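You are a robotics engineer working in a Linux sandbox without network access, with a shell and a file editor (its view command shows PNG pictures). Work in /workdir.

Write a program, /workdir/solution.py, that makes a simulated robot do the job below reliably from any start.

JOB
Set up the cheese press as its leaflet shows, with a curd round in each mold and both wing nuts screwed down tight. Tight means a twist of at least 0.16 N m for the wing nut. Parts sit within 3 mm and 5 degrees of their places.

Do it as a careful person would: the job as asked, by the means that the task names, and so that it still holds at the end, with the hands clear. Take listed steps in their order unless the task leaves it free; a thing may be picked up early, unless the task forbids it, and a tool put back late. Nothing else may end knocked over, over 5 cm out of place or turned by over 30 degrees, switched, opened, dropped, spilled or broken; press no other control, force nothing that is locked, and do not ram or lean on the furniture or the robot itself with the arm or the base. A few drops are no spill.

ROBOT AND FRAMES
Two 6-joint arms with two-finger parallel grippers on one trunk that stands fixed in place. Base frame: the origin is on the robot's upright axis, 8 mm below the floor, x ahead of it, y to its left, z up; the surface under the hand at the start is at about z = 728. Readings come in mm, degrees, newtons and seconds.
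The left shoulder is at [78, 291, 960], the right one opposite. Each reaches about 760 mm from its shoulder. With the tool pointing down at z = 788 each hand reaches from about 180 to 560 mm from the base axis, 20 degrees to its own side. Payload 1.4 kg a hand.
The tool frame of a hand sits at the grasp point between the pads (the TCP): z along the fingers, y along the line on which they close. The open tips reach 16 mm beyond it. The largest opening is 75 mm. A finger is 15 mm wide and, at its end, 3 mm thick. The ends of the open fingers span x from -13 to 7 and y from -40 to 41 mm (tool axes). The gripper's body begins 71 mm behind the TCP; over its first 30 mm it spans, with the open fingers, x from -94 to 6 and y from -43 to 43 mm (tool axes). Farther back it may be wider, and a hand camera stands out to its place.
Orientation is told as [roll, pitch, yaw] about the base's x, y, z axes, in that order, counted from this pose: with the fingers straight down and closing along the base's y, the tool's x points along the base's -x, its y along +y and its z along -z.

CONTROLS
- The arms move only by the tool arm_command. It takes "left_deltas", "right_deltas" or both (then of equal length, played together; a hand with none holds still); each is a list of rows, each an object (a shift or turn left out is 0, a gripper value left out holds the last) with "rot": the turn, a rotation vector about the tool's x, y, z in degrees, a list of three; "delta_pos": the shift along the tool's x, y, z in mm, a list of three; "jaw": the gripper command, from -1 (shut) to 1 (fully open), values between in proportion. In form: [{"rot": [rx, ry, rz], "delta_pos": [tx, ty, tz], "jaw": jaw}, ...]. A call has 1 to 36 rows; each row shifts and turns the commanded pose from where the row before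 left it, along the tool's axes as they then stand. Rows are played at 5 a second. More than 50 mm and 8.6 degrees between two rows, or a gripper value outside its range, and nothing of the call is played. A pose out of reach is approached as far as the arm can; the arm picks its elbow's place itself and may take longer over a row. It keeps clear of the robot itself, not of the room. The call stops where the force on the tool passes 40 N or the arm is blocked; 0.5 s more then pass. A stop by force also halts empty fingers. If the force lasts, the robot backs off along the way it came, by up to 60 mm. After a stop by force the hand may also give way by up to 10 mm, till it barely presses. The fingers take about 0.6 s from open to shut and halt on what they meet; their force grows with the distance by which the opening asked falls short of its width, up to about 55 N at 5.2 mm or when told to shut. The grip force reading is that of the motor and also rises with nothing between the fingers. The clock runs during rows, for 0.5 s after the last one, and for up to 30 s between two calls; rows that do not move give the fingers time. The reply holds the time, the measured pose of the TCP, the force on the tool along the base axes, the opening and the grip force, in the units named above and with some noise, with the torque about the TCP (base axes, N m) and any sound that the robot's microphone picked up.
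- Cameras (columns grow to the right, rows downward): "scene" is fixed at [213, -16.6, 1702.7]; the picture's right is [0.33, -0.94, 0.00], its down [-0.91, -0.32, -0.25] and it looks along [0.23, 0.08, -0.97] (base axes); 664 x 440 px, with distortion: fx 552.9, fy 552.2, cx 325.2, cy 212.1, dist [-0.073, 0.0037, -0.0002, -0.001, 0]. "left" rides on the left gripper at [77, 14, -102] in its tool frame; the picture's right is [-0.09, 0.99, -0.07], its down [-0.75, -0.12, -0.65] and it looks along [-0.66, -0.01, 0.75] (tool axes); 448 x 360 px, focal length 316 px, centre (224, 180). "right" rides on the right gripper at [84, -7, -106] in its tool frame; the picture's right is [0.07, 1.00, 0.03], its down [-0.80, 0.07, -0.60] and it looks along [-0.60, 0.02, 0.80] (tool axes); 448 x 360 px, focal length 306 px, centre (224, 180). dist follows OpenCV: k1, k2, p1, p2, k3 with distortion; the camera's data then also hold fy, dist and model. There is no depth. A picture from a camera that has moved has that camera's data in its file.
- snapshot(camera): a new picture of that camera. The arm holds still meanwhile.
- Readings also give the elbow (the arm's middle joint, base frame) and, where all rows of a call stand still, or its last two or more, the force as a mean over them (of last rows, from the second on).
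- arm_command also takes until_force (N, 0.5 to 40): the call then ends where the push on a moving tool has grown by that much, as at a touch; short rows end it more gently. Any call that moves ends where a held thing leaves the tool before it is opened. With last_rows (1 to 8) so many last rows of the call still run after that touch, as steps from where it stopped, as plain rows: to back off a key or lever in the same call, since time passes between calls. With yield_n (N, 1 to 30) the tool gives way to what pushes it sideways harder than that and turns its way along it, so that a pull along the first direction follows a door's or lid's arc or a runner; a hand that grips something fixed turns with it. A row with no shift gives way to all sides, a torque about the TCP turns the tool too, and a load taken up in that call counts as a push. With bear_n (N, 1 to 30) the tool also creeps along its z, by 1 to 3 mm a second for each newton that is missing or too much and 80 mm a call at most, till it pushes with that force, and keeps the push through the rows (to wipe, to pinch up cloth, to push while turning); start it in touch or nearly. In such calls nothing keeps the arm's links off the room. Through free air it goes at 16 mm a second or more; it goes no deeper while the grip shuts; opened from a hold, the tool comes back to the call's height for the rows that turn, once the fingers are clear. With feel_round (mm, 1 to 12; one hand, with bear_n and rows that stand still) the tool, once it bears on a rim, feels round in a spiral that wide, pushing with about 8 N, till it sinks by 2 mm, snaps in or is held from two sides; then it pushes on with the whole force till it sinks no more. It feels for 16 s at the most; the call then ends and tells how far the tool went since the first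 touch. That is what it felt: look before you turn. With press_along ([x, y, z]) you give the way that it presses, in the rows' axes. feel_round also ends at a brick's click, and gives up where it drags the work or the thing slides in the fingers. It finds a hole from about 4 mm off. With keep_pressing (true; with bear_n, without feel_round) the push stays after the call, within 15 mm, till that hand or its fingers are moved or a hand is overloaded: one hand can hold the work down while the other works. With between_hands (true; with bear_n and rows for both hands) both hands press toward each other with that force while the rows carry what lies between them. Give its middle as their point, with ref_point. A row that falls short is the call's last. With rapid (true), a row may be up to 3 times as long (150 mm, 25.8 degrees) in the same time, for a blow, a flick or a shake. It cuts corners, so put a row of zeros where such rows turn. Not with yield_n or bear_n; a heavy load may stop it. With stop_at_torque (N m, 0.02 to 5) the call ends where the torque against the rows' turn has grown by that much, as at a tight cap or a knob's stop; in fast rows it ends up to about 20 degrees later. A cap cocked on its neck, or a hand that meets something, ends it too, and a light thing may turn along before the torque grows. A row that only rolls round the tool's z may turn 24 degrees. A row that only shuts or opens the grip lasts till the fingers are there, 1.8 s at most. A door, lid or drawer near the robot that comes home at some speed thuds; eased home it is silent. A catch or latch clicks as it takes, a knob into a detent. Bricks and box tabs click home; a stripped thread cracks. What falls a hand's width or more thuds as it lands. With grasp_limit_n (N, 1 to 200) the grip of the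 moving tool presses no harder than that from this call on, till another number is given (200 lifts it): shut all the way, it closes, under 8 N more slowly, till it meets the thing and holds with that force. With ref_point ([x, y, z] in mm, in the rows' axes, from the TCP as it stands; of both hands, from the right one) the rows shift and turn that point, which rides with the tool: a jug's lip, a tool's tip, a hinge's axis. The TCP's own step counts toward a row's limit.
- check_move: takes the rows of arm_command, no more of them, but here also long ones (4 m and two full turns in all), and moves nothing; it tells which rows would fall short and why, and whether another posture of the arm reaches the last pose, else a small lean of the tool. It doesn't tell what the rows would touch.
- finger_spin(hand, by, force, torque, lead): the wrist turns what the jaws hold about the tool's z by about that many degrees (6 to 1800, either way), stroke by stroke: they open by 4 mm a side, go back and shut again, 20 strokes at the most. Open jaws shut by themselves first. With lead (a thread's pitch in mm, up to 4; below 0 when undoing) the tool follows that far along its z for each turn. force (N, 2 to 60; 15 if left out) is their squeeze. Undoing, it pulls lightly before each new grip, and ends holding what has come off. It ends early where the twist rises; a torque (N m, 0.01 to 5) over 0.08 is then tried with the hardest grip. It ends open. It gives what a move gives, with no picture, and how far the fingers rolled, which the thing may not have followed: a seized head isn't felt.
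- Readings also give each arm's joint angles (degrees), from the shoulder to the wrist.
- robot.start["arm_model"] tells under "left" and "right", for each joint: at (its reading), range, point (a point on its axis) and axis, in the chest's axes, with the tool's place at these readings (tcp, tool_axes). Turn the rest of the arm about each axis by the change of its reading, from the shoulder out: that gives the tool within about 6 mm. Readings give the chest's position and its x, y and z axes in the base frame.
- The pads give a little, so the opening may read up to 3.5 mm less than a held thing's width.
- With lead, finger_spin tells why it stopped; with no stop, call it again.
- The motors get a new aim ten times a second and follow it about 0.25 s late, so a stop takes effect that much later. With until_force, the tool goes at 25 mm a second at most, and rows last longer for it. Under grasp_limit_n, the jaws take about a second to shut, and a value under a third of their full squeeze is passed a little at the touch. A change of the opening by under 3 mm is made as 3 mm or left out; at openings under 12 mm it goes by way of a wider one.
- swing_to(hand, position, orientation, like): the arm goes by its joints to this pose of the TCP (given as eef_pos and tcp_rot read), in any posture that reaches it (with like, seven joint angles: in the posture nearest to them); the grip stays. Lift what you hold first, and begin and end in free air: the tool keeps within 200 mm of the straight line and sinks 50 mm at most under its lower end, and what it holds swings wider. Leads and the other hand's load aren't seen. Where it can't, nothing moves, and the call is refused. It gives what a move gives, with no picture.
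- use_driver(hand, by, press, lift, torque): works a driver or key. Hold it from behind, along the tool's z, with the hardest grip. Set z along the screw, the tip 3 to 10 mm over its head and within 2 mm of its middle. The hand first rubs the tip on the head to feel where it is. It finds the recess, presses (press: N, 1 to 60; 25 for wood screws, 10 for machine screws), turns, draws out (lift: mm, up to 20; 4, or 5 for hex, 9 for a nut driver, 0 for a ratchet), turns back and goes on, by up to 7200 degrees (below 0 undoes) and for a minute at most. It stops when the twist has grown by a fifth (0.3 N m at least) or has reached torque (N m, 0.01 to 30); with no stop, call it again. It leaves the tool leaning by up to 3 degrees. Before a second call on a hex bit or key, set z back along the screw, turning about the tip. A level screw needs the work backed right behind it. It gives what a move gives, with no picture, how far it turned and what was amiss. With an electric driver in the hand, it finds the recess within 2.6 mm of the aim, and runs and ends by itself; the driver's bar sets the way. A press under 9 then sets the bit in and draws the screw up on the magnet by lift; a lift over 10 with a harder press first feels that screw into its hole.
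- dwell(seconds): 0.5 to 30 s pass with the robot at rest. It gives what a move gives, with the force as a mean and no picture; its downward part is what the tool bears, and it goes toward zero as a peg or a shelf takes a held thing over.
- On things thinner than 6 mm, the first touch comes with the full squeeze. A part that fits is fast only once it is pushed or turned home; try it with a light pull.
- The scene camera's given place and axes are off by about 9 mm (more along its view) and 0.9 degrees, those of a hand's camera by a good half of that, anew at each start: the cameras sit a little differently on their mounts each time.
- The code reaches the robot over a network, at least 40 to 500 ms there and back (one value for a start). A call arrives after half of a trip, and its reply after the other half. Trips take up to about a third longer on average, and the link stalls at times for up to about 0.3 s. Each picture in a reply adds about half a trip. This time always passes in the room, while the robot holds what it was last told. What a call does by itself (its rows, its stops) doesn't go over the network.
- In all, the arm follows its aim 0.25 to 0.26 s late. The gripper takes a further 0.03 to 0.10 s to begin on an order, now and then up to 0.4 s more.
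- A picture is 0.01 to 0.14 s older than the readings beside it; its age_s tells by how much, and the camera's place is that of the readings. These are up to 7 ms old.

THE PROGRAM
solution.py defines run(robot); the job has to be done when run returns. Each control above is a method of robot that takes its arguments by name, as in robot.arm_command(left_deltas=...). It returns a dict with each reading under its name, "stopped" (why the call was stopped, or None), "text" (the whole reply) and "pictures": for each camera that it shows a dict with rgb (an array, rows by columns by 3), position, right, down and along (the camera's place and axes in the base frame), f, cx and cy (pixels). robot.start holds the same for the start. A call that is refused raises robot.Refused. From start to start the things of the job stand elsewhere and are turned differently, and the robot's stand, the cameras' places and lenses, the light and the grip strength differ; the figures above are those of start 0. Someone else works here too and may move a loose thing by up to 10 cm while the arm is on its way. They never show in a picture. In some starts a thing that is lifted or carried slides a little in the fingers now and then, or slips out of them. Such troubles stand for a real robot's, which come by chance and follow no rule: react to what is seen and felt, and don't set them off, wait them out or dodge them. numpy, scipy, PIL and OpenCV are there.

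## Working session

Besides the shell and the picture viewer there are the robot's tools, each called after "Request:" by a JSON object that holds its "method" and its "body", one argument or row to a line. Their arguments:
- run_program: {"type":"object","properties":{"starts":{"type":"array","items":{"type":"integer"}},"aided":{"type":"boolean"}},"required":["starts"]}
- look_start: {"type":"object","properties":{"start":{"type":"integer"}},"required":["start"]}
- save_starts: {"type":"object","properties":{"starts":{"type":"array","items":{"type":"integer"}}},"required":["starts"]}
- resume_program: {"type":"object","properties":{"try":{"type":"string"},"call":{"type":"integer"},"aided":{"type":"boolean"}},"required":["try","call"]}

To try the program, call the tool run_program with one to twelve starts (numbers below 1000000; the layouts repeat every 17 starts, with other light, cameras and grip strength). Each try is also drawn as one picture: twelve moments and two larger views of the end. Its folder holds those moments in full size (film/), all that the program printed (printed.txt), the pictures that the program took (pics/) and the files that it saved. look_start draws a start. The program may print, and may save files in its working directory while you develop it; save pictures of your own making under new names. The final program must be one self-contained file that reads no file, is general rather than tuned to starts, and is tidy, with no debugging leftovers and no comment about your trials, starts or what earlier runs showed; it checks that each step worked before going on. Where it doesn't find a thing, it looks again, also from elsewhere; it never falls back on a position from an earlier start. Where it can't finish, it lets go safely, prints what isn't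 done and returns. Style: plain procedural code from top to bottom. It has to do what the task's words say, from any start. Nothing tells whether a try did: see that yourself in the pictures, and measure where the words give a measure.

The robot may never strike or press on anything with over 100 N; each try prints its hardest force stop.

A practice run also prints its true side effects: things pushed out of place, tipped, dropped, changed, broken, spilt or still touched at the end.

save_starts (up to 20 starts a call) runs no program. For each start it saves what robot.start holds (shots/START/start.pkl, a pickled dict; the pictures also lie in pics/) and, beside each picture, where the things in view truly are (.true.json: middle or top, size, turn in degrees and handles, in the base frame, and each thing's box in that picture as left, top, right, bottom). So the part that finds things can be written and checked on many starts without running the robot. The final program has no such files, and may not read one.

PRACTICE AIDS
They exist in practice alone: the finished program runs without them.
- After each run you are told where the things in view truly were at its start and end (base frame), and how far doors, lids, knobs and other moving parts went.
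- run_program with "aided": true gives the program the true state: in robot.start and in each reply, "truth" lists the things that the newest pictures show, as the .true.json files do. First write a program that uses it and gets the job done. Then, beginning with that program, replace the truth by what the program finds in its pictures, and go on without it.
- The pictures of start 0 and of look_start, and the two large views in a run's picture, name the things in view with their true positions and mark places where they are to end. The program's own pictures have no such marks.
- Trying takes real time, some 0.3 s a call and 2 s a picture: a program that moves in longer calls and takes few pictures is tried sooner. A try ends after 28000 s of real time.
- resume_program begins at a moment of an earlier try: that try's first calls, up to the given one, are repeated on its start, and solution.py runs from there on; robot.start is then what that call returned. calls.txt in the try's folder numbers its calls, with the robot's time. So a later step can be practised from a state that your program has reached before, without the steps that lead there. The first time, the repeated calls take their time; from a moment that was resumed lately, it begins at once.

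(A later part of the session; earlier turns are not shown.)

```bash
cd /workdir; cat src/p7_act.py
```

```text
# ---------------------------------------------------------------- looking, taking and putting down

SQUEEZE = {'curd': 3, 'mold': 15, 'spring': 20, 'follower': 30, 'washer': 30, 'nut': 30}
WEIGHT = {'base': 5.35, 'bar': 0.75, 'pan': 0.5, 'curd': 0.6}
TIPPING = {'curd': 24, 'mold': 24, 'follower': 24, 'spring': 16, 'washer': 24, 'nut': 16}
FOUND = 0.34
FAIR, POOR = -14, -24
SLACK = (14, 9)
LIFT = [frame(), frame(35 * Z)]


def park(hand):
    if abs(ARMS[hand]['posture'] - PARKED[hand]).max() > 5:
        travel(hand, PARKED[hand], rest=0)


def vantage(hand, place, distances, slopes, appeal):
    """Brings the hand's camera to look at a place; appeal rates the directions of view."""
    options = np.array(list(itertools.product(distances, slopes, range(-130, 131, 10), (-25, 0, 25))))
    cameras = np.array([frame(place, turn(Z * bearing) @ turn(Y * (slope - 90)) @ DOWN @ turn(Z * (roll + 90)))
                        @ frame(-far * Z, turn(X * -8)) for far, slope, bearing, roll in options])
    postures = posture_for(hand, cameras @ inv(mount(hand)))
    good = room(hand, postures) > 1
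    options, eyes, postures = options[good], cameras[good, :3, 3], postures[good]
    gaps = clearance(hand, postures, ARMS[hand]['width'], lying_about()) if good.any() else np.zeros(1)
    if gaps.max() < 5:
        raise RuntimeError(f'the {hand} camera cannot look there')
    worth = appeal(unit(place - eyes)) - 30 * np.exp(-gaps / 8) - options[:, 0] / 100 - abs(options[:, 3]) / 80
    balls, radii = arm_balls(OTHER[hand], ARMS[OTHER[hand]]['posture'], ARMS[OTHER[hand]]['width'], False)
    beyond = np.maximum((balls - place) @ unit(eyes - place).T, 30)
    aside = norm(balls[:, None] - place - beyond[..., None] * unit(eyes - place), axis=-1) - radii[:, None]
    worth += np.clip(aside.min(0), -10, 15) / 8
    for thing in lying_about():
        if distance(thing, place[None])[0] > 12:
            worth -= 2 * hides(thing, np.tile(place, (len(eyes), 1)), eyes)
    travel(hand, postures[worth.argmax()], rest=3)


def take_stock(views):
    """Finds all parts that are neither held nor set up yet."""
    bare = bare_ground(views)
    area = (off_board(PLAN) < 110) & (bare < 0.8)
    known = [thing for thing in WORLD['things'] if 'rides' in thing or thing is WORLD['base']]
    for kind, count in COUNTS.items():
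        wanted = count - sum(thing['kind'] == kind for thing in known)
        if wanted:
            known += [thing for thing in detect(kind, views, area, known)[:wanted] if thing['worth'] > FOUND - 0.03]
        if kind == 'base' and known and WORLD['doubt'] > 0.01:
            WORLD.update(scale=known[0]['size'][0], doubt=1e-5)
    WORLD['things'] = known
    map_clutter(bare)


def find_again(hand, thing):
    """Looks from three sides for a thing that isn't where it was."""
    place, views, sights = middle(thing), [], [X]
    place[2] = ground(place) + 10
    for _ in range(3):
        vantage(hand, place, (290, 340), (45, 60, 75), lambda sight: 4 * cdist(sight, sights).min(1))
        views.append(look(hand))
        sights = [unit(place - view['pose'][:3, 3]) for view in views]
    area = (norm(PLAN - place[:2], axis=-1) < 130) & (off_board(PLAN) < 120) & (bare_ground(views) < 0.7)
    found = detect(thing['kind'], views, area, lying_about(thing))
    if not found or found[0]['worth'] < FOUND:
        raise RuntimeError(f'a {thing["kind"]} is not where it was')
    thing.update(found[0])


def still_there(hand, thing, least):
    """Takes a picture of a loose thing and, if it shows where it should, corrects its pose."""
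    views = thing['views'][-6:] + [look(hand)]
    trial = dict(thing, views=views)
    refit(trial, freedom(3, 2, 6, 8), views, [2] * (len(views) - 1) + [0.3], lying_about(thing), 0.45, NEAR)
    log('still', thing['kind'], middle(trial) - middle(thing), trial['scores'], trial['shown'][-1], show=(views[-1:], [trial]))
    if trial['scores'][-1] < least:
        return False
    thing.update(trial)
    return True


def rate_picking(thing, things):
    """For each hand and grip: the tool's pose and how well the thing can be picked up so from among the things."""
    for awkward in (0, 1):
        thing['awkward'] = awkward
        tools, worth = zip(*[rate_grips(hand, thing, [thing['pose']], (), SLACK[awkward], things) for hand in HANDS])
        worth = worth - grips(thing)[2]
        if worth.max() > POOR:
            break
    return np.array(tools), worth


def best_of(worth):
    return np.unravel_index(worth.argmax(), worth.shape)


def arrive(hand, tool, within):
    """Slides to a pose, and corrects while the tool rests too far from it."""
    for _ in range(3):
        stopped = slide(hand, tool)
        if stopped or norm(tool[:3, 3] - ARMS[hand]['tool'][:3, 3]) < within:
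            return stopped
    return None


def grip_freedom(hand):
    """How a held thing may differ from where it is thought to be: mostly by sliding along the pads."""
    tool, thing = ARMS[hand]['tool'], ARMS[hand]['held']
    turns = np.vstack([tool[:3, :3].T * [[2], [5], [3]], thing['pose'][:3, 2] * 7 * (thing['kind'] == 'base')])
    moves = np.vstack([np.c_[tool[:3, :3].T * [[2.5], [1], [1.5]], np.zeros((3, 3))],
                       np.c_[np.radians(cross(turns, middle(thing) - tool[:3, 3])), turns]])
    return block_diag(moves.T @ moves, freedom(0, 0, 0, 0, 0.25 / SHAPES[thing['kind']]['reach'])[6:, 6:])


def refit(thing, spread, views, slack, others, enough, reaches=WIDE):
    """Fits a thing from its last pose and, while that scores too little, from poses round about."""
    chance, best, pivot = np.random.default_rng(0), dict(score=-1), middle(thing)
    for number in range(20):
        shift, rotation, _ = chance.multivariate_normal(np.zeros(9), spread * number / 5).reshape(3, 3)
        trial = dict(thing, pose=frame(pivot + shift, turn(rotation)) @ frame(-pivot) @ thing['pose'])
        fit([trial], [spread], views, reaches, slack, [other for other in others if other is not thing])
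        if trial['score'] > best['score'] + 0.04:
            best = trial
        if best['score'] > enough:
            break
    thing.update(best)


def watch(hand, place, count, sights=()):
    """Pictures of a place from the hand's camera, from directions that differ from each other."""
    views, sights = [], [-Z, *sights]
    for _ in range(count):
        vantage(hand, place, (280, 330, 390), (20, 30, 45, 60, 75), lambda sight: 4 * cdist(sight, sights).min(1))
        views.append(look(hand))
        sights.append(unit(place - views[-1]['pose'][:3, 3]))
    return views


def close_on(hand, thing, width):
    """Shuts the fingers; the thing is held if they stop at its width."""
    arm = ARMS[hand]
    set_jaws(hand, 0, SQUEEZE.get(thing['kind'], 200))
    log('closed', thing['kind'], arm['width'], width)
    if not max(width - (12 if thing['kind'] == 'curd' else 5), 0.5) < arm['width'] < width + 4:
        return False
    arm.update(held=thing, hold=inv(arm['tool']) @ thing['pose'], grip_width=arm['width'],
               load=WEIGHT.get(thing['kind'], 0) * WORLD['scale'] ** 3)
    return True


def check_width(hand):
    arm = ARMS[hand]
    if arm['width'] < max(arm['grip_width'] - 5, 0.4 * arm['grip_width']):
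        kind = arm['held']['kind']
        arm.update(held=None, load=0)
        raise RuntimeError(f'the {kind} slipped out of the fingers')


def keep_grip(hand, view):
    arm = ARMS[hand]
    arm['hold'] = mount(hand) @ inv(view['fitted']) @ arm['held']['pose']
    arm['held']['size'] = np.full(3, WORLD['scale'])


def check_grip(hand, views=()):
    """Measures how the thing sits in the fingers, in a new picture, which it gives, and in other views."""
    arm = ARMS[hand]
    thing = arm['held']
    check_width(hand)
    views, before = [look(hand), *views], thing['pose']
    refit(thing, grip_freedom(hand), views, [0.1] + [1.5] * (len(views) - 1), lying_about(), 0.55)
    log('grip', thing['kind'], (thing['pose'] - before)[:3, 3] @ arm['tool'][:3, :3], turn_of(thing['pose'][:3, :3] @ before[:3, :3].T) @ arm['tool'][:3, :3], thing['scores'], thing['shown'], show=(views, [thing]))
    keep_grip(hand, views[0])
    return views[0]


def reach_for(hand, thing, tool, width, least=0.3):
    """Goes to a grip under the eye of the hand's camera and shuts the fingers. Gives whether they hold the thing."""
    arm, grip, back = ARMS[hand], inv(thing['pose']) @ tool, way_out(tool)
    arm['opening'] = min(max(width + 24, 55), OPENING)
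    travel(hand, posture_for(hand, shifted(tool, 45 * back)), rest=3)
    if still_there(hand, thing, least):
        arm['opening'] = min(width + SLACK[thing['awkward']], OPENING)
        slide(hand, shifted(thing['pose'] @ grip, 16 * back))
        if still_there(hand, thing, least):
            arrive(hand, thing['pose'] @ grip, 2)
            log('at', (inv(thing['pose'] @ grip) @ arm['tool'])[:3, 3], show=(thing['views'][-1:], [thing]))
            if close_on(hand, thing, width):
                arm['hold'][1, 3] -= point(arm['hold'] @ grip, 10 * Z)[1]
                return True
            set_jaws(hand, width + 14)
        slide(hand, shifted(tool, 45 * back))
    arm['opening'] = OPENING
    return False


def wing_grip():
    place, depth, rotation, _, _ = HANDLES['nut'][0]
    return grip_on(np.array(place) * WORLD['scale'], depth, rotation)


def meeting(giver):
    """A posture in which a hand offers its nut to the other one, and that one's grip on it."""
    taker, arm = OTHER[giver], ARMS[giver]
    places = itertools.product((280, 340, 400, 460), (-120, -60, 0, 60, 120), WORLD['board']['pose'][2, 3] + [130, 200, 270])
    turns = [frame(rotation=turn(Z * bearing) @ turn(Y * lean) @ turn(Z * spin))
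             for bearing in range(0, 360, 30) for lean in (20, 45, 70) for spin in range(0, 360, 30)]
    poses = (np.array([frame(place) for place in places])[:, None] @ turns).reshape(-1, 4, 4)
    options = []
    for grip in symmetries(arm['held']) @ wing_grip():
        giving, taking = (posture_for(hand, poses[:, None] @ tool @ [frame(), frame(-45 * Z)])
                          for hand, tool in ((giver, inv(arm['hold'])), (taker, grip)))
        good = np.minimum(room(giver, giving), room(taker, taking)).min(1) > 10
        options += [(a, b, grip) for a, b in zip(giving[good], taking[good])]
    for giving, taking, grip in sorted(options, key=lambda option: norm(np.array(option[:2]) - HOME)):
        arm['ahead'] = [giving[0]]
        gaps = np.r_[clearance(giver, giving, 30, lying_about()), clearance(taker, taking, 60, lying_about())]
        arm['ahead'] = []
        if (gaps > [25, 25, 4, 20]).all():
            return giving[0], grip
    raise RuntimeError('the hands find no place to meet')


def hand_over(giver):
    """Passes a nut that was picked up on its side to the other hand, which takes it by the wing tips."""
    taker, arm = OTHER[giver], ARMS[giver]
    nut, (posture, grip) = arm['held'], meeting(giver)
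    travel(giver, posture, rest=3)
    for _ in range(3):
        nut['views'] = [check_grip(giver)]
        arm['held'] = None
        try:
            taken = reach_for(taker, nut, nut['pose'] @ grip, WING_SPAN * WORLD['scale'], 0.15)
        finally:
            arm['held'] = None if ARMS[taker]['held'] else nut
        if taken:
            set_jaws(giver, arm['width'] + 12)
            slide(giver, arm['tool'] @ frame(-45 * Z))
            set_jaws(giver, OPENING)
            check_grip(taker, [look(giver)])
            park(giver)
            return taker
    raise RuntimeError('the hands could not pass the nut')


def to_pass_on(thing):
    """Which grips hold a nut by its faces, so that it has to be passed to the other hand."""
    return grips(thing)[1] == OVER_HUB * WORLD['scale']


def take(thing, tools, worth):
    """Picks a thing up with the best of the rated grips. Gives the hand that has it, or else looks for it anew."""
    side, number = best_of(worth)
    hand, tool = HANDS[side], tools[side, number]
    log('take', thing['kind'], middle(thing), 'tilt %.0f' % tilt(thing['pose']), hand, number, '%.1f' % worth.max(), tool[:3, 2], 'AWKWARD' * thing['awkward'])
    if worth.max() == -np.inf:
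        raise RuntimeError(f'no hand gets at a {thing["kind"]}')
    park(OTHER[hand])
    if not reach_for(hand, thing, tool, grips(thing)[1][number]):
        find_again(hand, thing)
        return None
    thing['source'] = thing['pose']
    slide(hand, shifted(ARMS[hand]['tool'], 16 * unit(Z + thing['awkward'] * 3 * way_out(tool))), 6, rest=0)
    slide(hand, shifted(tool, 45 * way_out(tool)))
    check_grip(hand)
    return hand_over(hand) if to_pass_on(thing)[number] else hand


def best_goal(hand, goals, moves):
    """Of the goals and their likes, the one that suits the way in which the thing is held; None if none does."""
    arm = ARMS[hand]
    copies = (np.array(goals)[:, None] @ symmetries(arm['held'])).reshape(-1, 4, 4)
    worth = rate_tools(hand, [move @ copies @ inv(arm['hold']) for move in moves], arm['width'] + 9, lying_about())
    log('goal', hand, '%.1f' % worth.max(), copies[worth.argmax()][:3, 3])
    return copies[worth.argmax()] if worth.max() > -np.inf else None


def relax(hand):
    """Takes the strain off the arm, so that it neither presses nor jumps when the fingers open."""
    send(hand, subdivide(hand, [ARMS[hand]['command'], ARMS[hand]['angles']], 15))


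def let_go(hand, rise):
    arm = ARMS[hand]
    relax(hand)
    arm['held'].update(views=[], squash=np.eye(4))
    arm.update(held=None, load=0, sag=np.zeros(6))
    set_jaws(hand, arm['width'] + 10 + 5 * (arm['width'] > 30))
    slide(hand, shifted(arm['tool'], rise * Z), 20)
    arm['ahead'] = []


def put_down(hand, goal, settled):
    """Carries the held thing to a pose on the board and leaves it to settle into a second one."""
    arm, thing = ARMS[hand], ARMS[hand]['held']
    travel(hand, posture_for(hand, shifted(goal, 35 * Z) @ inv(arm['hold'])))
    check_grip(hand, watch(OTHER[hand], thing['pose'][:3, 3], thing['kind'] == 'base'))
    slide(hand, shifted(goal, 30 * Z) @ inv(arm['hold']), 6, rest=0)
    arrive(hand, shifted(goal, 8 * Z) @ inv(arm['hold']), 4)
    slide(hand, shifted(goal, -2 * Z) @ inv(arm['hold']), 4, free=False)
    let_go(hand, 35)
    set_jaws(hand, OPENING)
    thing.update(pose=settled, views=[look(hand), look(OTHER[hand])])
    refit(thing, freedom(4, 1, 1, 5), thing['views'], 1, lying_about(), 0.5)
    log('moved', thing['kind'], (thing['pose'] - settled)[:3, 3], turn_of(thing['pose'][:3, :3] @ settled[:3, :3].T), thing['scores'], thing['shown'], show=(thing['views'], [thing]))
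    if thing['score'] < FOUND:
        find_again(hand, thing)


def footprint(thing, poses):
    skin = SHAPES[thing['kind']]['skin']
    return carry(poses, skin[skin[:, 2] < (25 if thing['kind'] == 'nut' else 3)][::2] * thing['size'] + 4 * Z)


def spots_on_board(spins, step):
    cells = PLAN[::step, ::step].reshape(-1, 2)
    cells = cells[(off_board(cells) < -20) & (cells[:, 0] > 235)]
    return np.array([frame(place, turn(Z * spin)) for spin in spins for place in at_height(cells, ground(cells))])


def free_spots(thing, base, takers):
    """Poses on the board in which a thing has room, and their worth: away from the base, near one of the takers."""
    poses = spots_on_board(range(0, RESTS[thing['kind']][0][1], 15), 4)
    feet = footprint(thing, poses)
    gaps = np.where(off_board(feet).max(1) < 40, on_map('to_clutter', feet).min(1) - 15, 0)
    for other in [base, *lying_about(thing)]:
        under = carry(inv(poses), middle(other)[None])[:, 0] * [1, 1, 0] + 2 * Z
        gaps = np.min([gaps, distance(other, feet).min(1), distance(dict(thing, pose=np.eye(4)), under)], 0)
    if gaps.max() <= 5:
        raise RuntimeError(f'there is no room for the {thing["kind"]}')
    poses, gaps = poses[gaps > 5], gaps[gaps > 5]
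    places = poses[:, :3, 3]
    far = cdist(places[:, :2], [shoulder(hand)[:2] for hand in takers]).min(1)
    worth = (-20 * np.exp(-gaps / 15) - np.maximum(far - 420, 0) / 10 - norm(places - middle(thing), axis=1) / 150
             - np.maximum(290 - places[:, 0], 0) * SHAPES[thing['kind']]['reach'] / 200
             - np.maximum(110 - distance(base, places), 0) / 7 - np.maximum(off_board(places) + 40, 0) / 6)
    order = np.argsort(-worth)
    chosen = np.r_[order[:40], np.random.default_rng(0).permutation(order[40:])[:6000 // len(symmetries(thing))]]
    return poses[chosen], worth[chosen] - worth.max()


def ways_to_rest(thing, closing):
    """How a thing can be left on a spot: a handicap, the poses to let go in, and those that it settles into.

    One that is held by its faces is laid on its side; any other is stood up, a little tipped if need be.
    """
    kind, upright = thing['kind'], symmetries(thing)
    if abs(closing[2]) > 0.7:
        lying = np.vstack([resting(kind, turn(Z * spin) @ rotation, 0 * Z)['pose'] @ upright
                           for rotation, _ in RESTS[kind][1:] for spin in range(0, 360, 90)])
        return [(0, lying, lying)]
    skin, most, ways = SHAPES[kind]['skin'] * thing['size'], TIPPING.get(kind, 0), []
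    for angle in sorted(range(-most, most + 1, 8), key=abs):
        tipped = upright @ frame(rotation=turn(closing * angle))
        feet = skin[carry(tipped, skin)[..., 2].argmin(1), None]
        ways.append((abs(angle) / 3, shifted(tipped, carry(upright - tipped, feet)[:, 0]), upright))
    return ways


def best_spot(hand, thing, grip, width, spots):
    """The best of the free spots for a thing that is held so: its worth, the pose to let go in, the settled one."""
    best = -np.inf, None, None
    for handicap, *poses in ways_to_rest(thing, grip[:3, 1]):
        if best[0] > -handicap - 3:
            break
        goals, settled = (spots[0][:, None] @ pose for pose in poses)
        tools = goals.reshape(-1, 4, 4) @ grip
        worth = rate_tools(hand, [move @ tools for move in LIFT], width + 9, lying_about(thing))
        worth = worth.reshape(goals.shape[:2]) + spots[1][:, None] - handicap
        if worth.max() > best[0]:
            best = worth.max(), goals[best_of(worth)], settled[best_of(worth)]
    return best


def rate_moving(thing, picking, spots):
    """For the most promising hands and grips: how well the thing can be taken to one of the free spots so."""
    (holds, widths, _), passed = grips(thing), to_pass_on(thing)
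    worth, left = np.full(picking.shape, -np.inf), picking.copy()
    for _ in range(30):
        side, number = best_of(left)
        if left.max() <= worth.max() + 3:
            break
        if passed[number]:
            putting = best_spot(HANDS[1 - side], thing, wing_grip(), WING_SPAN, spots)[0]
        else:
            putting = best_spot(HANDS[side], thing, holds[number], widths[number], spots)[0]
        worth[side, number] = left.max() + putting
        left[side, number] = -np.inf
    return worth


def put_aside(hand, spots):
    arm = ARMS[hand]
    worth, goal, settled = best_spot(hand, arm['held'], inv(arm['hold']), arm['width'], spots)
    if worth == -np.inf:
        raise RuntimeError(f'there is no way to put the {arm["held"]["kind"]} down')
    log('spots', arm['held']['kind'], hand, '%.0f' % worth, goal[:2, 3], 'tipped %.0f' % norm(turn_of(goal[:3, :3] @ settled[:3, :3].T)))
    put_down(hand, goal, settled)


def move_aside(thing, base):
    for _ in range(5):
        tools, picking = rate_picking(thing, lying_about())
        spots = free_spots(thing, base, HANDS)
        hand = take(thing, tools, rate_moving(thing, picking, spots))
        if hand:
            return put_aside(hand, spots)
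    raise RuntimeError(f'a {thing["kind"]} could not be picked up')


def fetch(thing, goals, moves, enough):
    """Gets a thing into a hand that can bring it to one of the goals. Gives that hand and goal.

    Where no grip that is good enough suits both places, the thing is first stood on a better spot.
    A nut is held true enough only if it is taken standing, from straight above, by its wing tips.
    """
    for _ in range(7):
        tools, picking = rate_picking(thing, lying_about())
        _, widths, handicaps = grips(thing)
        nut, lying = thing['kind'] == 'nut', abs(thing['pose'][2, 2]) < 0.7
        true = (widths == WING_SPAN * WORLD['scale']) & (handicaps <= 1) if nut else True
        putting = np.array([rate_grips(hand, thing, goals, moves, 8, lying_about(thing), wanted & true)[1]
                            for hand, wanted in zip(HANDS, np.isfinite(picking) | (handicaps < 2))])
        takers = np.array(HANDS)[(putting - handicaps).max(1) >= (putting - handicaps).max() - 3]
        worth, spots = np.where(nut and tilt(thing['pose']) > 8, -np.inf, picking + putting), None
        log('direct', '%.1f' % worth.max())
        if worth.max() < enough:
            free = free_spots(thing, WORLD['things'][0], takers)
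            detour = rate_moving(thing, picking, free)
            if detour.max() > worth.max() + (-12 if lying else 2):
                worth, spots = detour, free
        hand = take(thing, tools, worth)
        goal = best_goal(hand, goals, moves) if hand and not spots else None
        if goal is not None:
            return hand, goal
        if hand:
            put_aside(hand, spots or free_spots(thing, WORLD['things'][0], takers))
            enough -= 8 * bool(spots)
    raise RuntimeError(f'a {thing["kind"]} could not be picked up')
```

```bash
cd /workdir; cat src/p8_set.py; cat src/p9_run.py
```

```text
# ---------------------------------------------------------------- setting the parts up

# In the leaflet's order: each kind's distance from the base's middle, the height of its place, and
# the height of the top of what it has to pass over or into on its way there.
STACK = {'pan': (0, 27, ROD_TOP), 'curd': (SEAT_X, 34, 34), 'mold': (SEAT_X, 30, 70.4),
         'follower': (SEAT_X, 70.4, 87.6), 'bar': (0, 110.6, ROD_TOP), 'spring': (ROD_X, 128, ROD_TOP),
         'washer': (ROD_X, 153, ROD_TOP), 'nut': (ROD_X, ROD_TOP - 3.3, ROD_TOP)}
PLACES = [(kind, side * STACK[kind][0]) for kind in STACK for side in (1, -1)[:COUNTS[kind]]]
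NUT_SEAT, THREAD_PITCH = 161.7, 1.27
TIGHT = 0.16


def press():
    base = WORLD['base']
    return [base] + [thing for thing in WORLD['things'] if 'rides' in thing]


def part_at(place):
    return next((thing for thing in WORLD['things'] if 'rides' in thing and thing['place'] == place), None)


def on_press(x, height, spin=0):
    return WORLD['base']['pose'] @ frame(np.array([x, 0, height]) * WORLD['scale'], turn(Z * spin))


def in_press(place):
    return point(inv(sized(WORLD['base'])), place)


def spin_on_press(pose):
    return heading(pose[:3, 0] @ WORLD['base']['pose'][:3, :3])


def work_spot(base, others):
    """Where both hands reach over the rods best, with few things in the way; and these things."""
    poses = spots_on_board((80, 90, 100), 3)
    poses = poses[(off_board(poses[:, :3, 3]) < -45) & (abs(poses[:, 1, 3]) < 30) & (poses[:, 0, 3] > 310)]
    rods = carry(poses, np.array([X, -X]) * ROD_X)[..., :2]
    far = norm(rods - [shoulder(hand)[:2] for hand in HANDS], axis=-1).max(1)
    blocked = np.array([distance(dict(base, pose=np.eye(4)), carry(inv(poses) @ sized(other), SHAPES[other['kind']]['skin'])
                                 * [1, 1, 0]).min(1) < 16 for other in others])
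    best = (np.exp((far - 375) / 20) + blocked.sum(0) + 2 * abs(poses[:, 0, 0])).argmin()
    return poses[best], [other for other, in_way in zip(others, blocked[:, best]) if in_way]


def shut_in(thing, base, spot):
    """Whether a thing is better taken now than when its turn comes, with the press on the spot."""
    earlier = PLACES[:[kind for kind, _ in PLACES].index(thing['kind'])]
    parts = [new_thing(kind, spot @ frame([x, 0, STACK[kind][1]])) for kind, x in earlier]
    later = rate_picking(thing, [thing, dict(base, pose=spot), *parts])[1].max()
    return later < POOR and rate_picking(thing, lying_about())[1].max() > later + 5


def place_base(base):
    """Clears a spot near the robot and carries the base there."""
    spot, in_way = work_spot(base, lying_about(base))
    log('spot', spot[:3, 3], [thing['kind'] for thing in in_way])
    for thing in lying_about(base):
        if any(thing is other for other in in_way) or shut_in(thing, base, spot):
            move_aside(thing, dict(base, pose=spot))
    hand, goal = fetch(base, [spot], LIFT, -np.inf)
    put_down(hand, goal, goal)
    if norm(base['pose'][:3, 3] - spot[:3, 3]) > 25 or tilt(base['pose']) > 2.5:
        raise RuntimeError('the base does not stand on its spot')
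    base['pose'] = base['pose'] @ frame(rotation=turn(Z * 180 * (base['pose'][1, 0] < 0)))
    WORLD['base'] = base


def measure(thing, spread, views, slack, reaches=NEAR):
    """Fits a thing and the press together."""
    parts, trial = [part for part in press() if part is not thing], dict(thing, rides=None)
    fit([*parts, trial], [freedom(2, 1.5, 0.3, 1)] * len(parts) + [spread], views, reaches, slack)
    thing.update({key: trial[key] for key in ('pose', 'size', 'score', 'scores', 'shown')})
    if parts[0]['score'] < 0.25:
        raise RuntimeError('the press is not where it was')


def sight(hand):
    """Measures the held thing against the press, with both hands' cameras."""
    check_width(hand)
    thing, views = ARMS[hand]['held'], [look(hand), look(OTHER[hand])]
    before, was = thing['pose'], WORLD['base']['pose']
    measure(thing, grip_freedom(hand), views, [0.2, 1.5])
    if thing['scores'][0] < 0.42:
        refit(thing, 2 * grip_freedom(hand), views, [0.2, 1.5], press(), 0.5)
        measure(thing, grip_freedom(hand), views, [0.2, 1.5])
    log('sight', 'base', (WORLD['base']['pose'] - was)[:3, 3], WORLD['base']['scores'], thing['kind'], (thing['pose'] - before)[:3, 3], turn_of(thing['pose'][:3, :3] @ before[:3, :3].T), thing['scores'], thing['shown'], show=(views, [thing, *press()]))
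    keep_grip(hand, views[0])


def bring(hand, pose, step, rest=2):
    arm = ARMS[hand]
    slide(hand, shifted(pose, arm['lead']) @ inv(arm['hold']), step, rest=rest, free=False)
    check_width(hand)


def lower(hand, pose, step, hole=0, gain=(0.6, 0.6, 0)):
    """Takes the held thing down to a pose and learns by how much the arm misses it. Gives the height left."""
    arm = ARMS[hand]
    bring(hand, pose, step)
    miss = point(arm['held']['pose'] - pose, hole * X)
    arm['lead'] = np.clip(arm['lead'] - np.clip(miss, -3, 3) * gain, -6, 6)
    log('lower', miss @ WORLD['base']['pose'][:3, :3], turn_of(arm['held']['pose'][:3, :3] @ pose[:3, :3].T), 'lead', arm['lead'] @ WORLD['base']['pose'][:3, :3], arm['force'])
    return miss[2]


def hover(hand, x, spin, moves):
    """Carries the held thing over its place and brings the other hand's camera to watch it there."""
    arm, (_, low, top) = ARMS[hand], STACK[ARMS[hand]['held']['kind']]
    tools = np.array(moves) @ on_press(x, low, spin) @ inv(arm['hold'])
    travel(hand, posture_for(hand, tools[-1]))
    arm.update(ahead=list(posture_for(hand, tools)), lead=np.zeros(3))
    own, closing = (tools[-1] @ mount(hand))[:3, 2], tools[-1, :3, 1]
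    vantage(OTHER[hand], on_press(x, top)[:3, 3], (200, 240, 280, 330)[not x:], (15, 25, 35, 50),
            lambda way: 3 * norm(cross(way, own), axis=1) - (4 if x else -2) * (way @ closing) ** 2)
    sight(hand)
    lower(hand, on_press(x, top + (9 if x else 16), spin), 4, gain=0.7)


def search_step(attempt):
    """A shift of the aim that spirals outward once a few attempts have failed."""
    return frame(turn(Z * 137 * attempt) @ X * np.clip(attempt / 3 - 1, 0, 2.5))


def thread(hand, x, top, holes):
    """Dips the held thing on to a top again and again, correcting its aim, till it slides down past it.

    holes are the places along the thing's x that meet a top; a thing with two leans toward the first.
    """
    thing, lean = ARMS[hand]['held'], frame(rotation=turn(Y * 5 * np.sign(holes[0])))
    for attempt in range(16 * len(holes)):
        sight(hand)
        misses = [in_press(point(sized(thing), hole * X)) - [x + hole, 0, top] for hole in holes]
        log('thread', *misses)
        outside = [hole for hole, miss in zip(holes, misses) if miss[2] > -4 or norm(miss[:2]) > 5]
        if outside:
            aim = (search_step(attempt // len(holes)) @ on_press(x + outside[0], top) @ lean
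                   @ frame(-outside[0] * WORLD['scale'] * X))
            bring(hand, shifted(aim, 8 * Z), 6, 1)
            if lower(hand, shifted(aim, -8 * Z), 3.5, outside[0]) > 4:
                bring(hand, shifted(aim, 9 * Z), 6)
        elif lower(hand, on_press(x, top - 16), 5) < 6:
            return
        else:
            bring(hand, on_press(x, top + (9 if x else 16)), 6)
    raise RuntimeError(f'the {thing["kind"]} does not go into its place')


def settle(hand, x, height, spin=0):
    """Sets the held thing down again and again till it stands on the middle of its place."""
    for attempt in range(12):
        bring(hand, on_press(x, height + 10, spin), 6, 1)
        lower(hand, on_press(x, height - 1, spin), 3.5)
        sight(hand)
        miss = in_press(ARMS[hand]['held']['pose'][:3, 3]) - [x, 0, height]
        log('settle', miss)
        if norm(miss * [1, 1, 0.3]) < 1.1 + attempt / 8:
            return


def stack(thing, x):
    """Takes a part down to its place and lets go of it. Gives the hand that did it."""
    _, low, top = STACK[thing['kind']]
    rise = (max(top, low + 15) - low + 24) * WORLD['scale']
    moves = [frame(Z * height) for height in np.linspace(0, rise, 2 + int(rise / 35))]
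    hand, goal = fetch(thing, [on_press(x, low)], moves, FAIR if x else 1.6 * FAIR)
    ARMS[hand]['hold'] = ARMS[hand]['hold'] @ inv(goal) @ on_press(x, low)
    hover(hand, x, 0, moves)
    if top > low:
        nearer = np.copysign(ROD_X, in_press(ARMS[hand]['tool'][:3, 3])[0])
        thread(hand, x, top, (0,) if x else (nearer, -nearer))
    for height in np.arange(top - 40, low + 12, -30):
        lower(hand, on_press(x, height), 8)
    if thing['kind'] in ('curd', 'mold', 'follower', 'spring') or lower(hand, on_press(x, low - 1), 6) > 4:
        settle(hand, x, low)
    let_go(hand, rise)
    return hand


def catch_thread(hand, x, spin):
    """Turns the held nut on the rod's top till it has sunk into the thread."""
    for _ in range(4):
        settle(hand, x, ROD_TOP - 1, spin)
        for turned in (50, 100, 150):
            bring(hand, on_press(x, ROD_TOP - 7, spin - turned), 12)
            log('turn', in_press(ARMS[hand]['held']['pose'][:3, 3]) - [x, 0, ROD_TOP], ARMS[hand]['force'], ARMS[hand]['torque'])
        relax(hand)
        sight(hand)
        miss = in_press(ARMS[hand]['held']['pose'][:3, 3]) - [x, 0, ROD_TOP]
        log('catch', miss)
        if -6.5 < miss[2] < -1.8 and norm(miss[:2]) < 2.5:
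            return
        bring(hand, on_press(x, ROD_TOP + 1, spin), 18)
        bring(hand, on_press(x, ROD_TOP + 10, spin), 6)
        sight(hand)
    raise RuntimeError('the nut does not catch the thread')


def start_nut(nut, x):
    """Starts a nut on its rod and lets go of it. Gives the hand that did it."""
    moves = [on_press(x, rise, -turned) @ inv(on_press(x, 0))
             for turned, rise in ((150, 30), (150, 0), (100, 0), (50, 0), (0, 0), (0, 27))]
    hand, goal = fetch(nut, [on_press(x, STACK['nut'][1], spin) for spin in range(0, 180, 15)], moves, 0.7 * FAIR)
    hover(hand, x, spin_on_press(goal), moves)
    catch_thread(hand, x, spin_on_press(goal))
    let_go(hand, 30)
    return hand


def sits(thing, place, views, slack):
    """Measures a part, starting from its place on the press. Counts it to the press if it sits there."""
    kind, x = place
    thing.update(pose=on_press(x, thing.get('height', STACK[kind][1]), spin_on_press(thing['pose'])),
                 rides=WORLD['base'], place=place)
    fit(press(), [freedom(3, 2, 0.3, 1)] * len(press()), views, NEAR, slack)
    measure(thing, freedom(2, 2, 3, 2), views, slack, CLOSE)
    if kind == 'nut':
        refit(thing, freedom(1, 1.5, 1, 30), views, slack, press(), 0.42)
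    miss = in_press(thing['pose'][:3, 3]) - [x, 0, STACK[kind][1]]
    log('SET', kind, x, miss, tilt(thing['pose']), thing['score'], thing['scores'], thing['shown'], show=(views, [thing, *press()]))
    thing['height'] = STACK[kind][1] + miss[2]
    if kind == 'nut':
        miss[2] = 2.2 * max(miss[2], 0)
    if thing['score'] < 0.28 or norm(miss * [1, 1, 0.7]) > (2.7 if abs(x) == SEAT_X else 3.6) or tilt(thing['pose']) > 6:
        del thing['rides'], thing['height']
    return 'rides' in thing


def handiness(thing, x):
    """Ranks loose parts for a place: one that is nearly there comes first, then the one more to its side.

    A lying nut changes hands, so it suits a place if the hand of the other side can pick it up.
    """
    crosswise = 0
    if thing['kind'] == 'nut' and tilt(thing['pose']) > 45:
        crosswise = 1 if rate_picking(thing, lying_about())[1][int(x > 0)].max() > 0.7 * FAIR else -1
    return norm(in_press(middle(thing))[:2] - [x, 0]) < 30, crosswise, middle(thing)[1] * x * (-1 if crosswise else 1)


def set_up(place):
    """Takes the handiest loose part of its kind to a place on the press, and checks that it sits there."""
    kind, x = place
    loose = [thing for thing in WORLD['things'] if thing['kind'] == kind and 'rides' not in thing]
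    if not loose:
        raise RuntimeError(f'no {kind} is to be seen')
    thing = max(loose, key=lambda thing: handiness(thing, x))
    hand = start_nut(thing, x) if kind == 'nut' else stack(thing, x)
    views = [look(hand), look(OTHER[hand])]
    if not sits(thing, place, views, [0.2, 1.5]):
        thing['views'] = views
        refit(thing, freedom(4, 6, 8, 10), views, [0.2, 1.5], press(), 0.55)
        if thing['score'] < 0.45:
            raise RuntimeError(f'the {kind} did not stay at its place')


def stroke(hand, nut, x, spin, last):
    """Turns the gripped nut clockwise, a step at a time, till the last spin or till it is tight.

    It is tight once several readings of the twist, less that of the idle nut, lie well over what is asked.
    """
    arm, twists = ARMS[hand], nut.setdefault('twists', [0.08] * 9)
    while spin > last + 3 and not nut.get('tight'):
        rising = max(twists[-3:]) > np.median(twists) + TIGHT / 2
        step = min(5 if rising else 15 if nut['height'] < NUT_SEAT + 2.2 else 45, spin - last)
        spin, nut['height'] = spin - step, nut['height'] - THREAD_PITCH * step / 360
        nut['pose'] = on_press(x, max(nut['height'], NUT_SEAT), spin)
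        if slide(hand, nut['pose'] @ wing_grip(), 18, free=False) or arm['width'] < 0.85 * WING_SPAN * WORLD['scale']:
            return
        twists.append(arm['torque'][2])
        log('twist', '%.0f' % spin, nut['height'], arm['torque'][2], arm['force'], (inv(nut['pose']) @ arm['tool'] @ inv(wing_grip()))[:3, 3], arm['width'])
        nut['tight'] = np.clip(twists[-6:] - np.median(twists) - TIGHT, 0, 0.1).sum() > 0.16


def screw_down(nut, x):
    """Runs a started nut down and tightens it, half a turn at a time."""
    hand = 'left' if x > 0 else 'right'
    spins = np.arange(0, 360, 5)
    tools = [[on_press(x, ROD_TOP, spin - turned) @ wing_grip() for spin in spins] for turned in range(-20, 181, 20)]
    first = spins[room(hand, posture_for(hand, np.array(tools))).min(0).argmax()]
    park(OTHER[hand])
    ARMS[hand]['opening'] = 62
    travel(hand, posture_for(hand, on_press(x, ROD_TOP + 22, first) @ wing_grip()), rest=3)
    for _ in range(26):
        view = look(hand)
        measure(nut, freedom(0.7, 1, 0.5, 10), [view], [0.2])
        refit(nut, freedom(0.7, 1, 0.5, 30), [view], [0.2], press(), 0.42)
        spin = first + 20 - (first + 20 - spin_on_press(nut['pose'])) % 180
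        log('stroke', '%.0f' % first, '%.0f' % spin, in_press(nut['pose'][:3, 3]), nut['score'], WORLD['base']['score'], show=([view], [nut, *press()]))
        if nut['score'] < 0.28 or norm(in_press(nut['pose'][:3, 3])[:2] - [x, 0]) > 4:
            raise RuntimeError('the nut is not on its rod')
        arrive(hand, on_press(x, max(nut['height'], NUT_SEAT), spin) @ wing_grip(), 2.5)
        set_jaws(hand, 0)
        if abs(ARMS[hand]['width'] / WORLD['scale'] - WING_SPAN) < 4:
            stroke(hand, nut, x, spin, first - 180)
        relax(hand)
        set_jaws(hand, 62)
        if nut.get('tight'):
            slide(hand, shifted(ARMS[hand]['tool'], 32 * Z))
            return
        for spin in (first - 90, first):
            slide(hand, on_press(x, max(nut['height'], NUT_SEAT) + 3, spin) @ wing_grip(), 24, rest=2 * (spin == first))
    raise RuntimeError('a nut does not get tight')


# ---------------------------------------------------------------- the job, and getting over mishaps

def succeeds(action, *arguments):
    """Runs an action. Gives whether it went through."""
    try:
        action(*arguments)
        return True
    except (RuntimeError, WORLD['robot'].Refused) as mishap:
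        print(f'Mishap: {mishap}.')
        log('MISHAP', mishap)
        return False


def put_away(hand):
    """Lifts the held thing clear of the press and puts it on the board."""
    arm, thing = ARMS[hand], ARMS[hand]['held']
    check_grip(hand)
    if WORLD['base'] and (abs(in_press(middle(thing))[:2]) < [110, 50]).all():
        rise = STACK[thing['kind']][2] + 20 - in_press(thing['pose'][:3, 3])[2]
        slide(hand, shifted(arm['tool'], max(rise, 0) * Z), 8)
    if thing['kind'] != 'base':
        succeeds(lambda: put_aside(hand, free_spots(thing, WORLD['things'][0], HANDS)))
    if arm['held']:
        put_down(hand, thing['source'], thing['source'])


def withdraw(hand):
    """Opens the fingers where they are and backs away."""
    arm = ARMS[hand]
    relax(hand)
    arm.update(held=None, load=0, ahead=[], sag=np.zeros(6))
    set_jaws(hand, max(arm['width'] + 14, 45))
    if clearance(hand, arm['posture'][None], arm['width'], lying_about())[0] < 20:
        slide(hand, shifted(arm['tool'], 30 * way_out(arm['tool'])))


def clear_hands():
    for hand in sorted(HANDS, key=lambda hand: bool(ARMS[hand]['held'])):
        if ARMS[hand]['held']:
            succeeds(put_away, hand)
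        succeeds(withdraw, hand)
        succeeds(park, hand)
        succeeds(set_jaws, hand, OPENING)


def look_round():
    """Pictures of the whole work place, from other places than before."""
    views = []
    for hand in HANDS:
        for posture in SURVEY * MIRROR[hand] + WORLD['chance'].uniform(-6, 6, SURVEY.shape):
            if room(hand, posture) > 0 and clearance(hand, posture[None], OPENING, lying_about())[0] > 20:
                travel(hand, posture, rest=3)
                views.append(look(hand))
        park(hand)
    return views


def review_press(views):
    """Finds the press again, and checks which of the newest parts sit on it; the others count as loose."""
    base = WORLD['base']
    before = base['pose']
    refit(base, freedom(15, 2, 0.5, 10), best_views(views, middle(base), 10), 1, press(), 0.45)
    log('review', (base['pose'] - before)[:3, 3], base['score'])
    if len(press()) == 1 and (base['score'] < 0.4 or norm(base['pose'] - before) > 25):
        WORLD['base'] = None
        return
    for part in press()[1:]:
        part['pose'] = base['pose'] @ inv(before) @ part['pose']
    close = []
    for hand in HANDS:
        close += watch(hand, on_press(0, 100)[:3, 3], 2)
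        park(hand)
    for kind, x in undone()[:1]:
        if not part_at((kind, x)):
            WORLD['things'].append(dict(new_thing(kind, on_press(x, 0)), rides=base, place=(kind, x)))
    for side in (1, -1):
        for place in reversed(PLACES):
            if side * place[1] >= 0 and part_at(place):
                if part_at(place).get('tight') or sits(part_at(place), place, close, 1):
                    break


def recover():
    clear_hands()
    views = look_round()
    if WORLD['base']:
        review_press(views)
    take_stock(views)


def first_look():
    views = survey()
    calibrate(views)
    for view in views:
        prepare_view(view)
    find_board(views)
    take_stock(views)
    for hand in HANDS:
        set_jaws(hand, OPENING)


def undone():
    return [place for place in PLACES if not part_at(place) or not part_at(place).get('tight', place[0] != 'nut')]


def next_step():
    place = undone()[0]
    if not WORLD['base']:
        bases = [thing for thing in WORLD['things'] if thing['kind'] == 'base']
        if not bases:
            raise RuntimeError('the base is not to be seen')
        place_base(bases[0])
    elif part_at(place):
        screw_down(part_at(place), place[1])
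    else:
        set_up(place)


def run(robot):
    begin(robot)
    first_look()
    mishaps = 0
    for _ in range(3 * len(PLACES)):
        if not undone() or mishaps == 10:
            break
        if not succeeds(next_step):
            mishaps += 1
            succeeds(recover)
    clear_hands()
    for kind, x in undone():
        print('Not done: the', ('right ', '', 'left ')[int(np.sign(x)) + 1] + kind)
```

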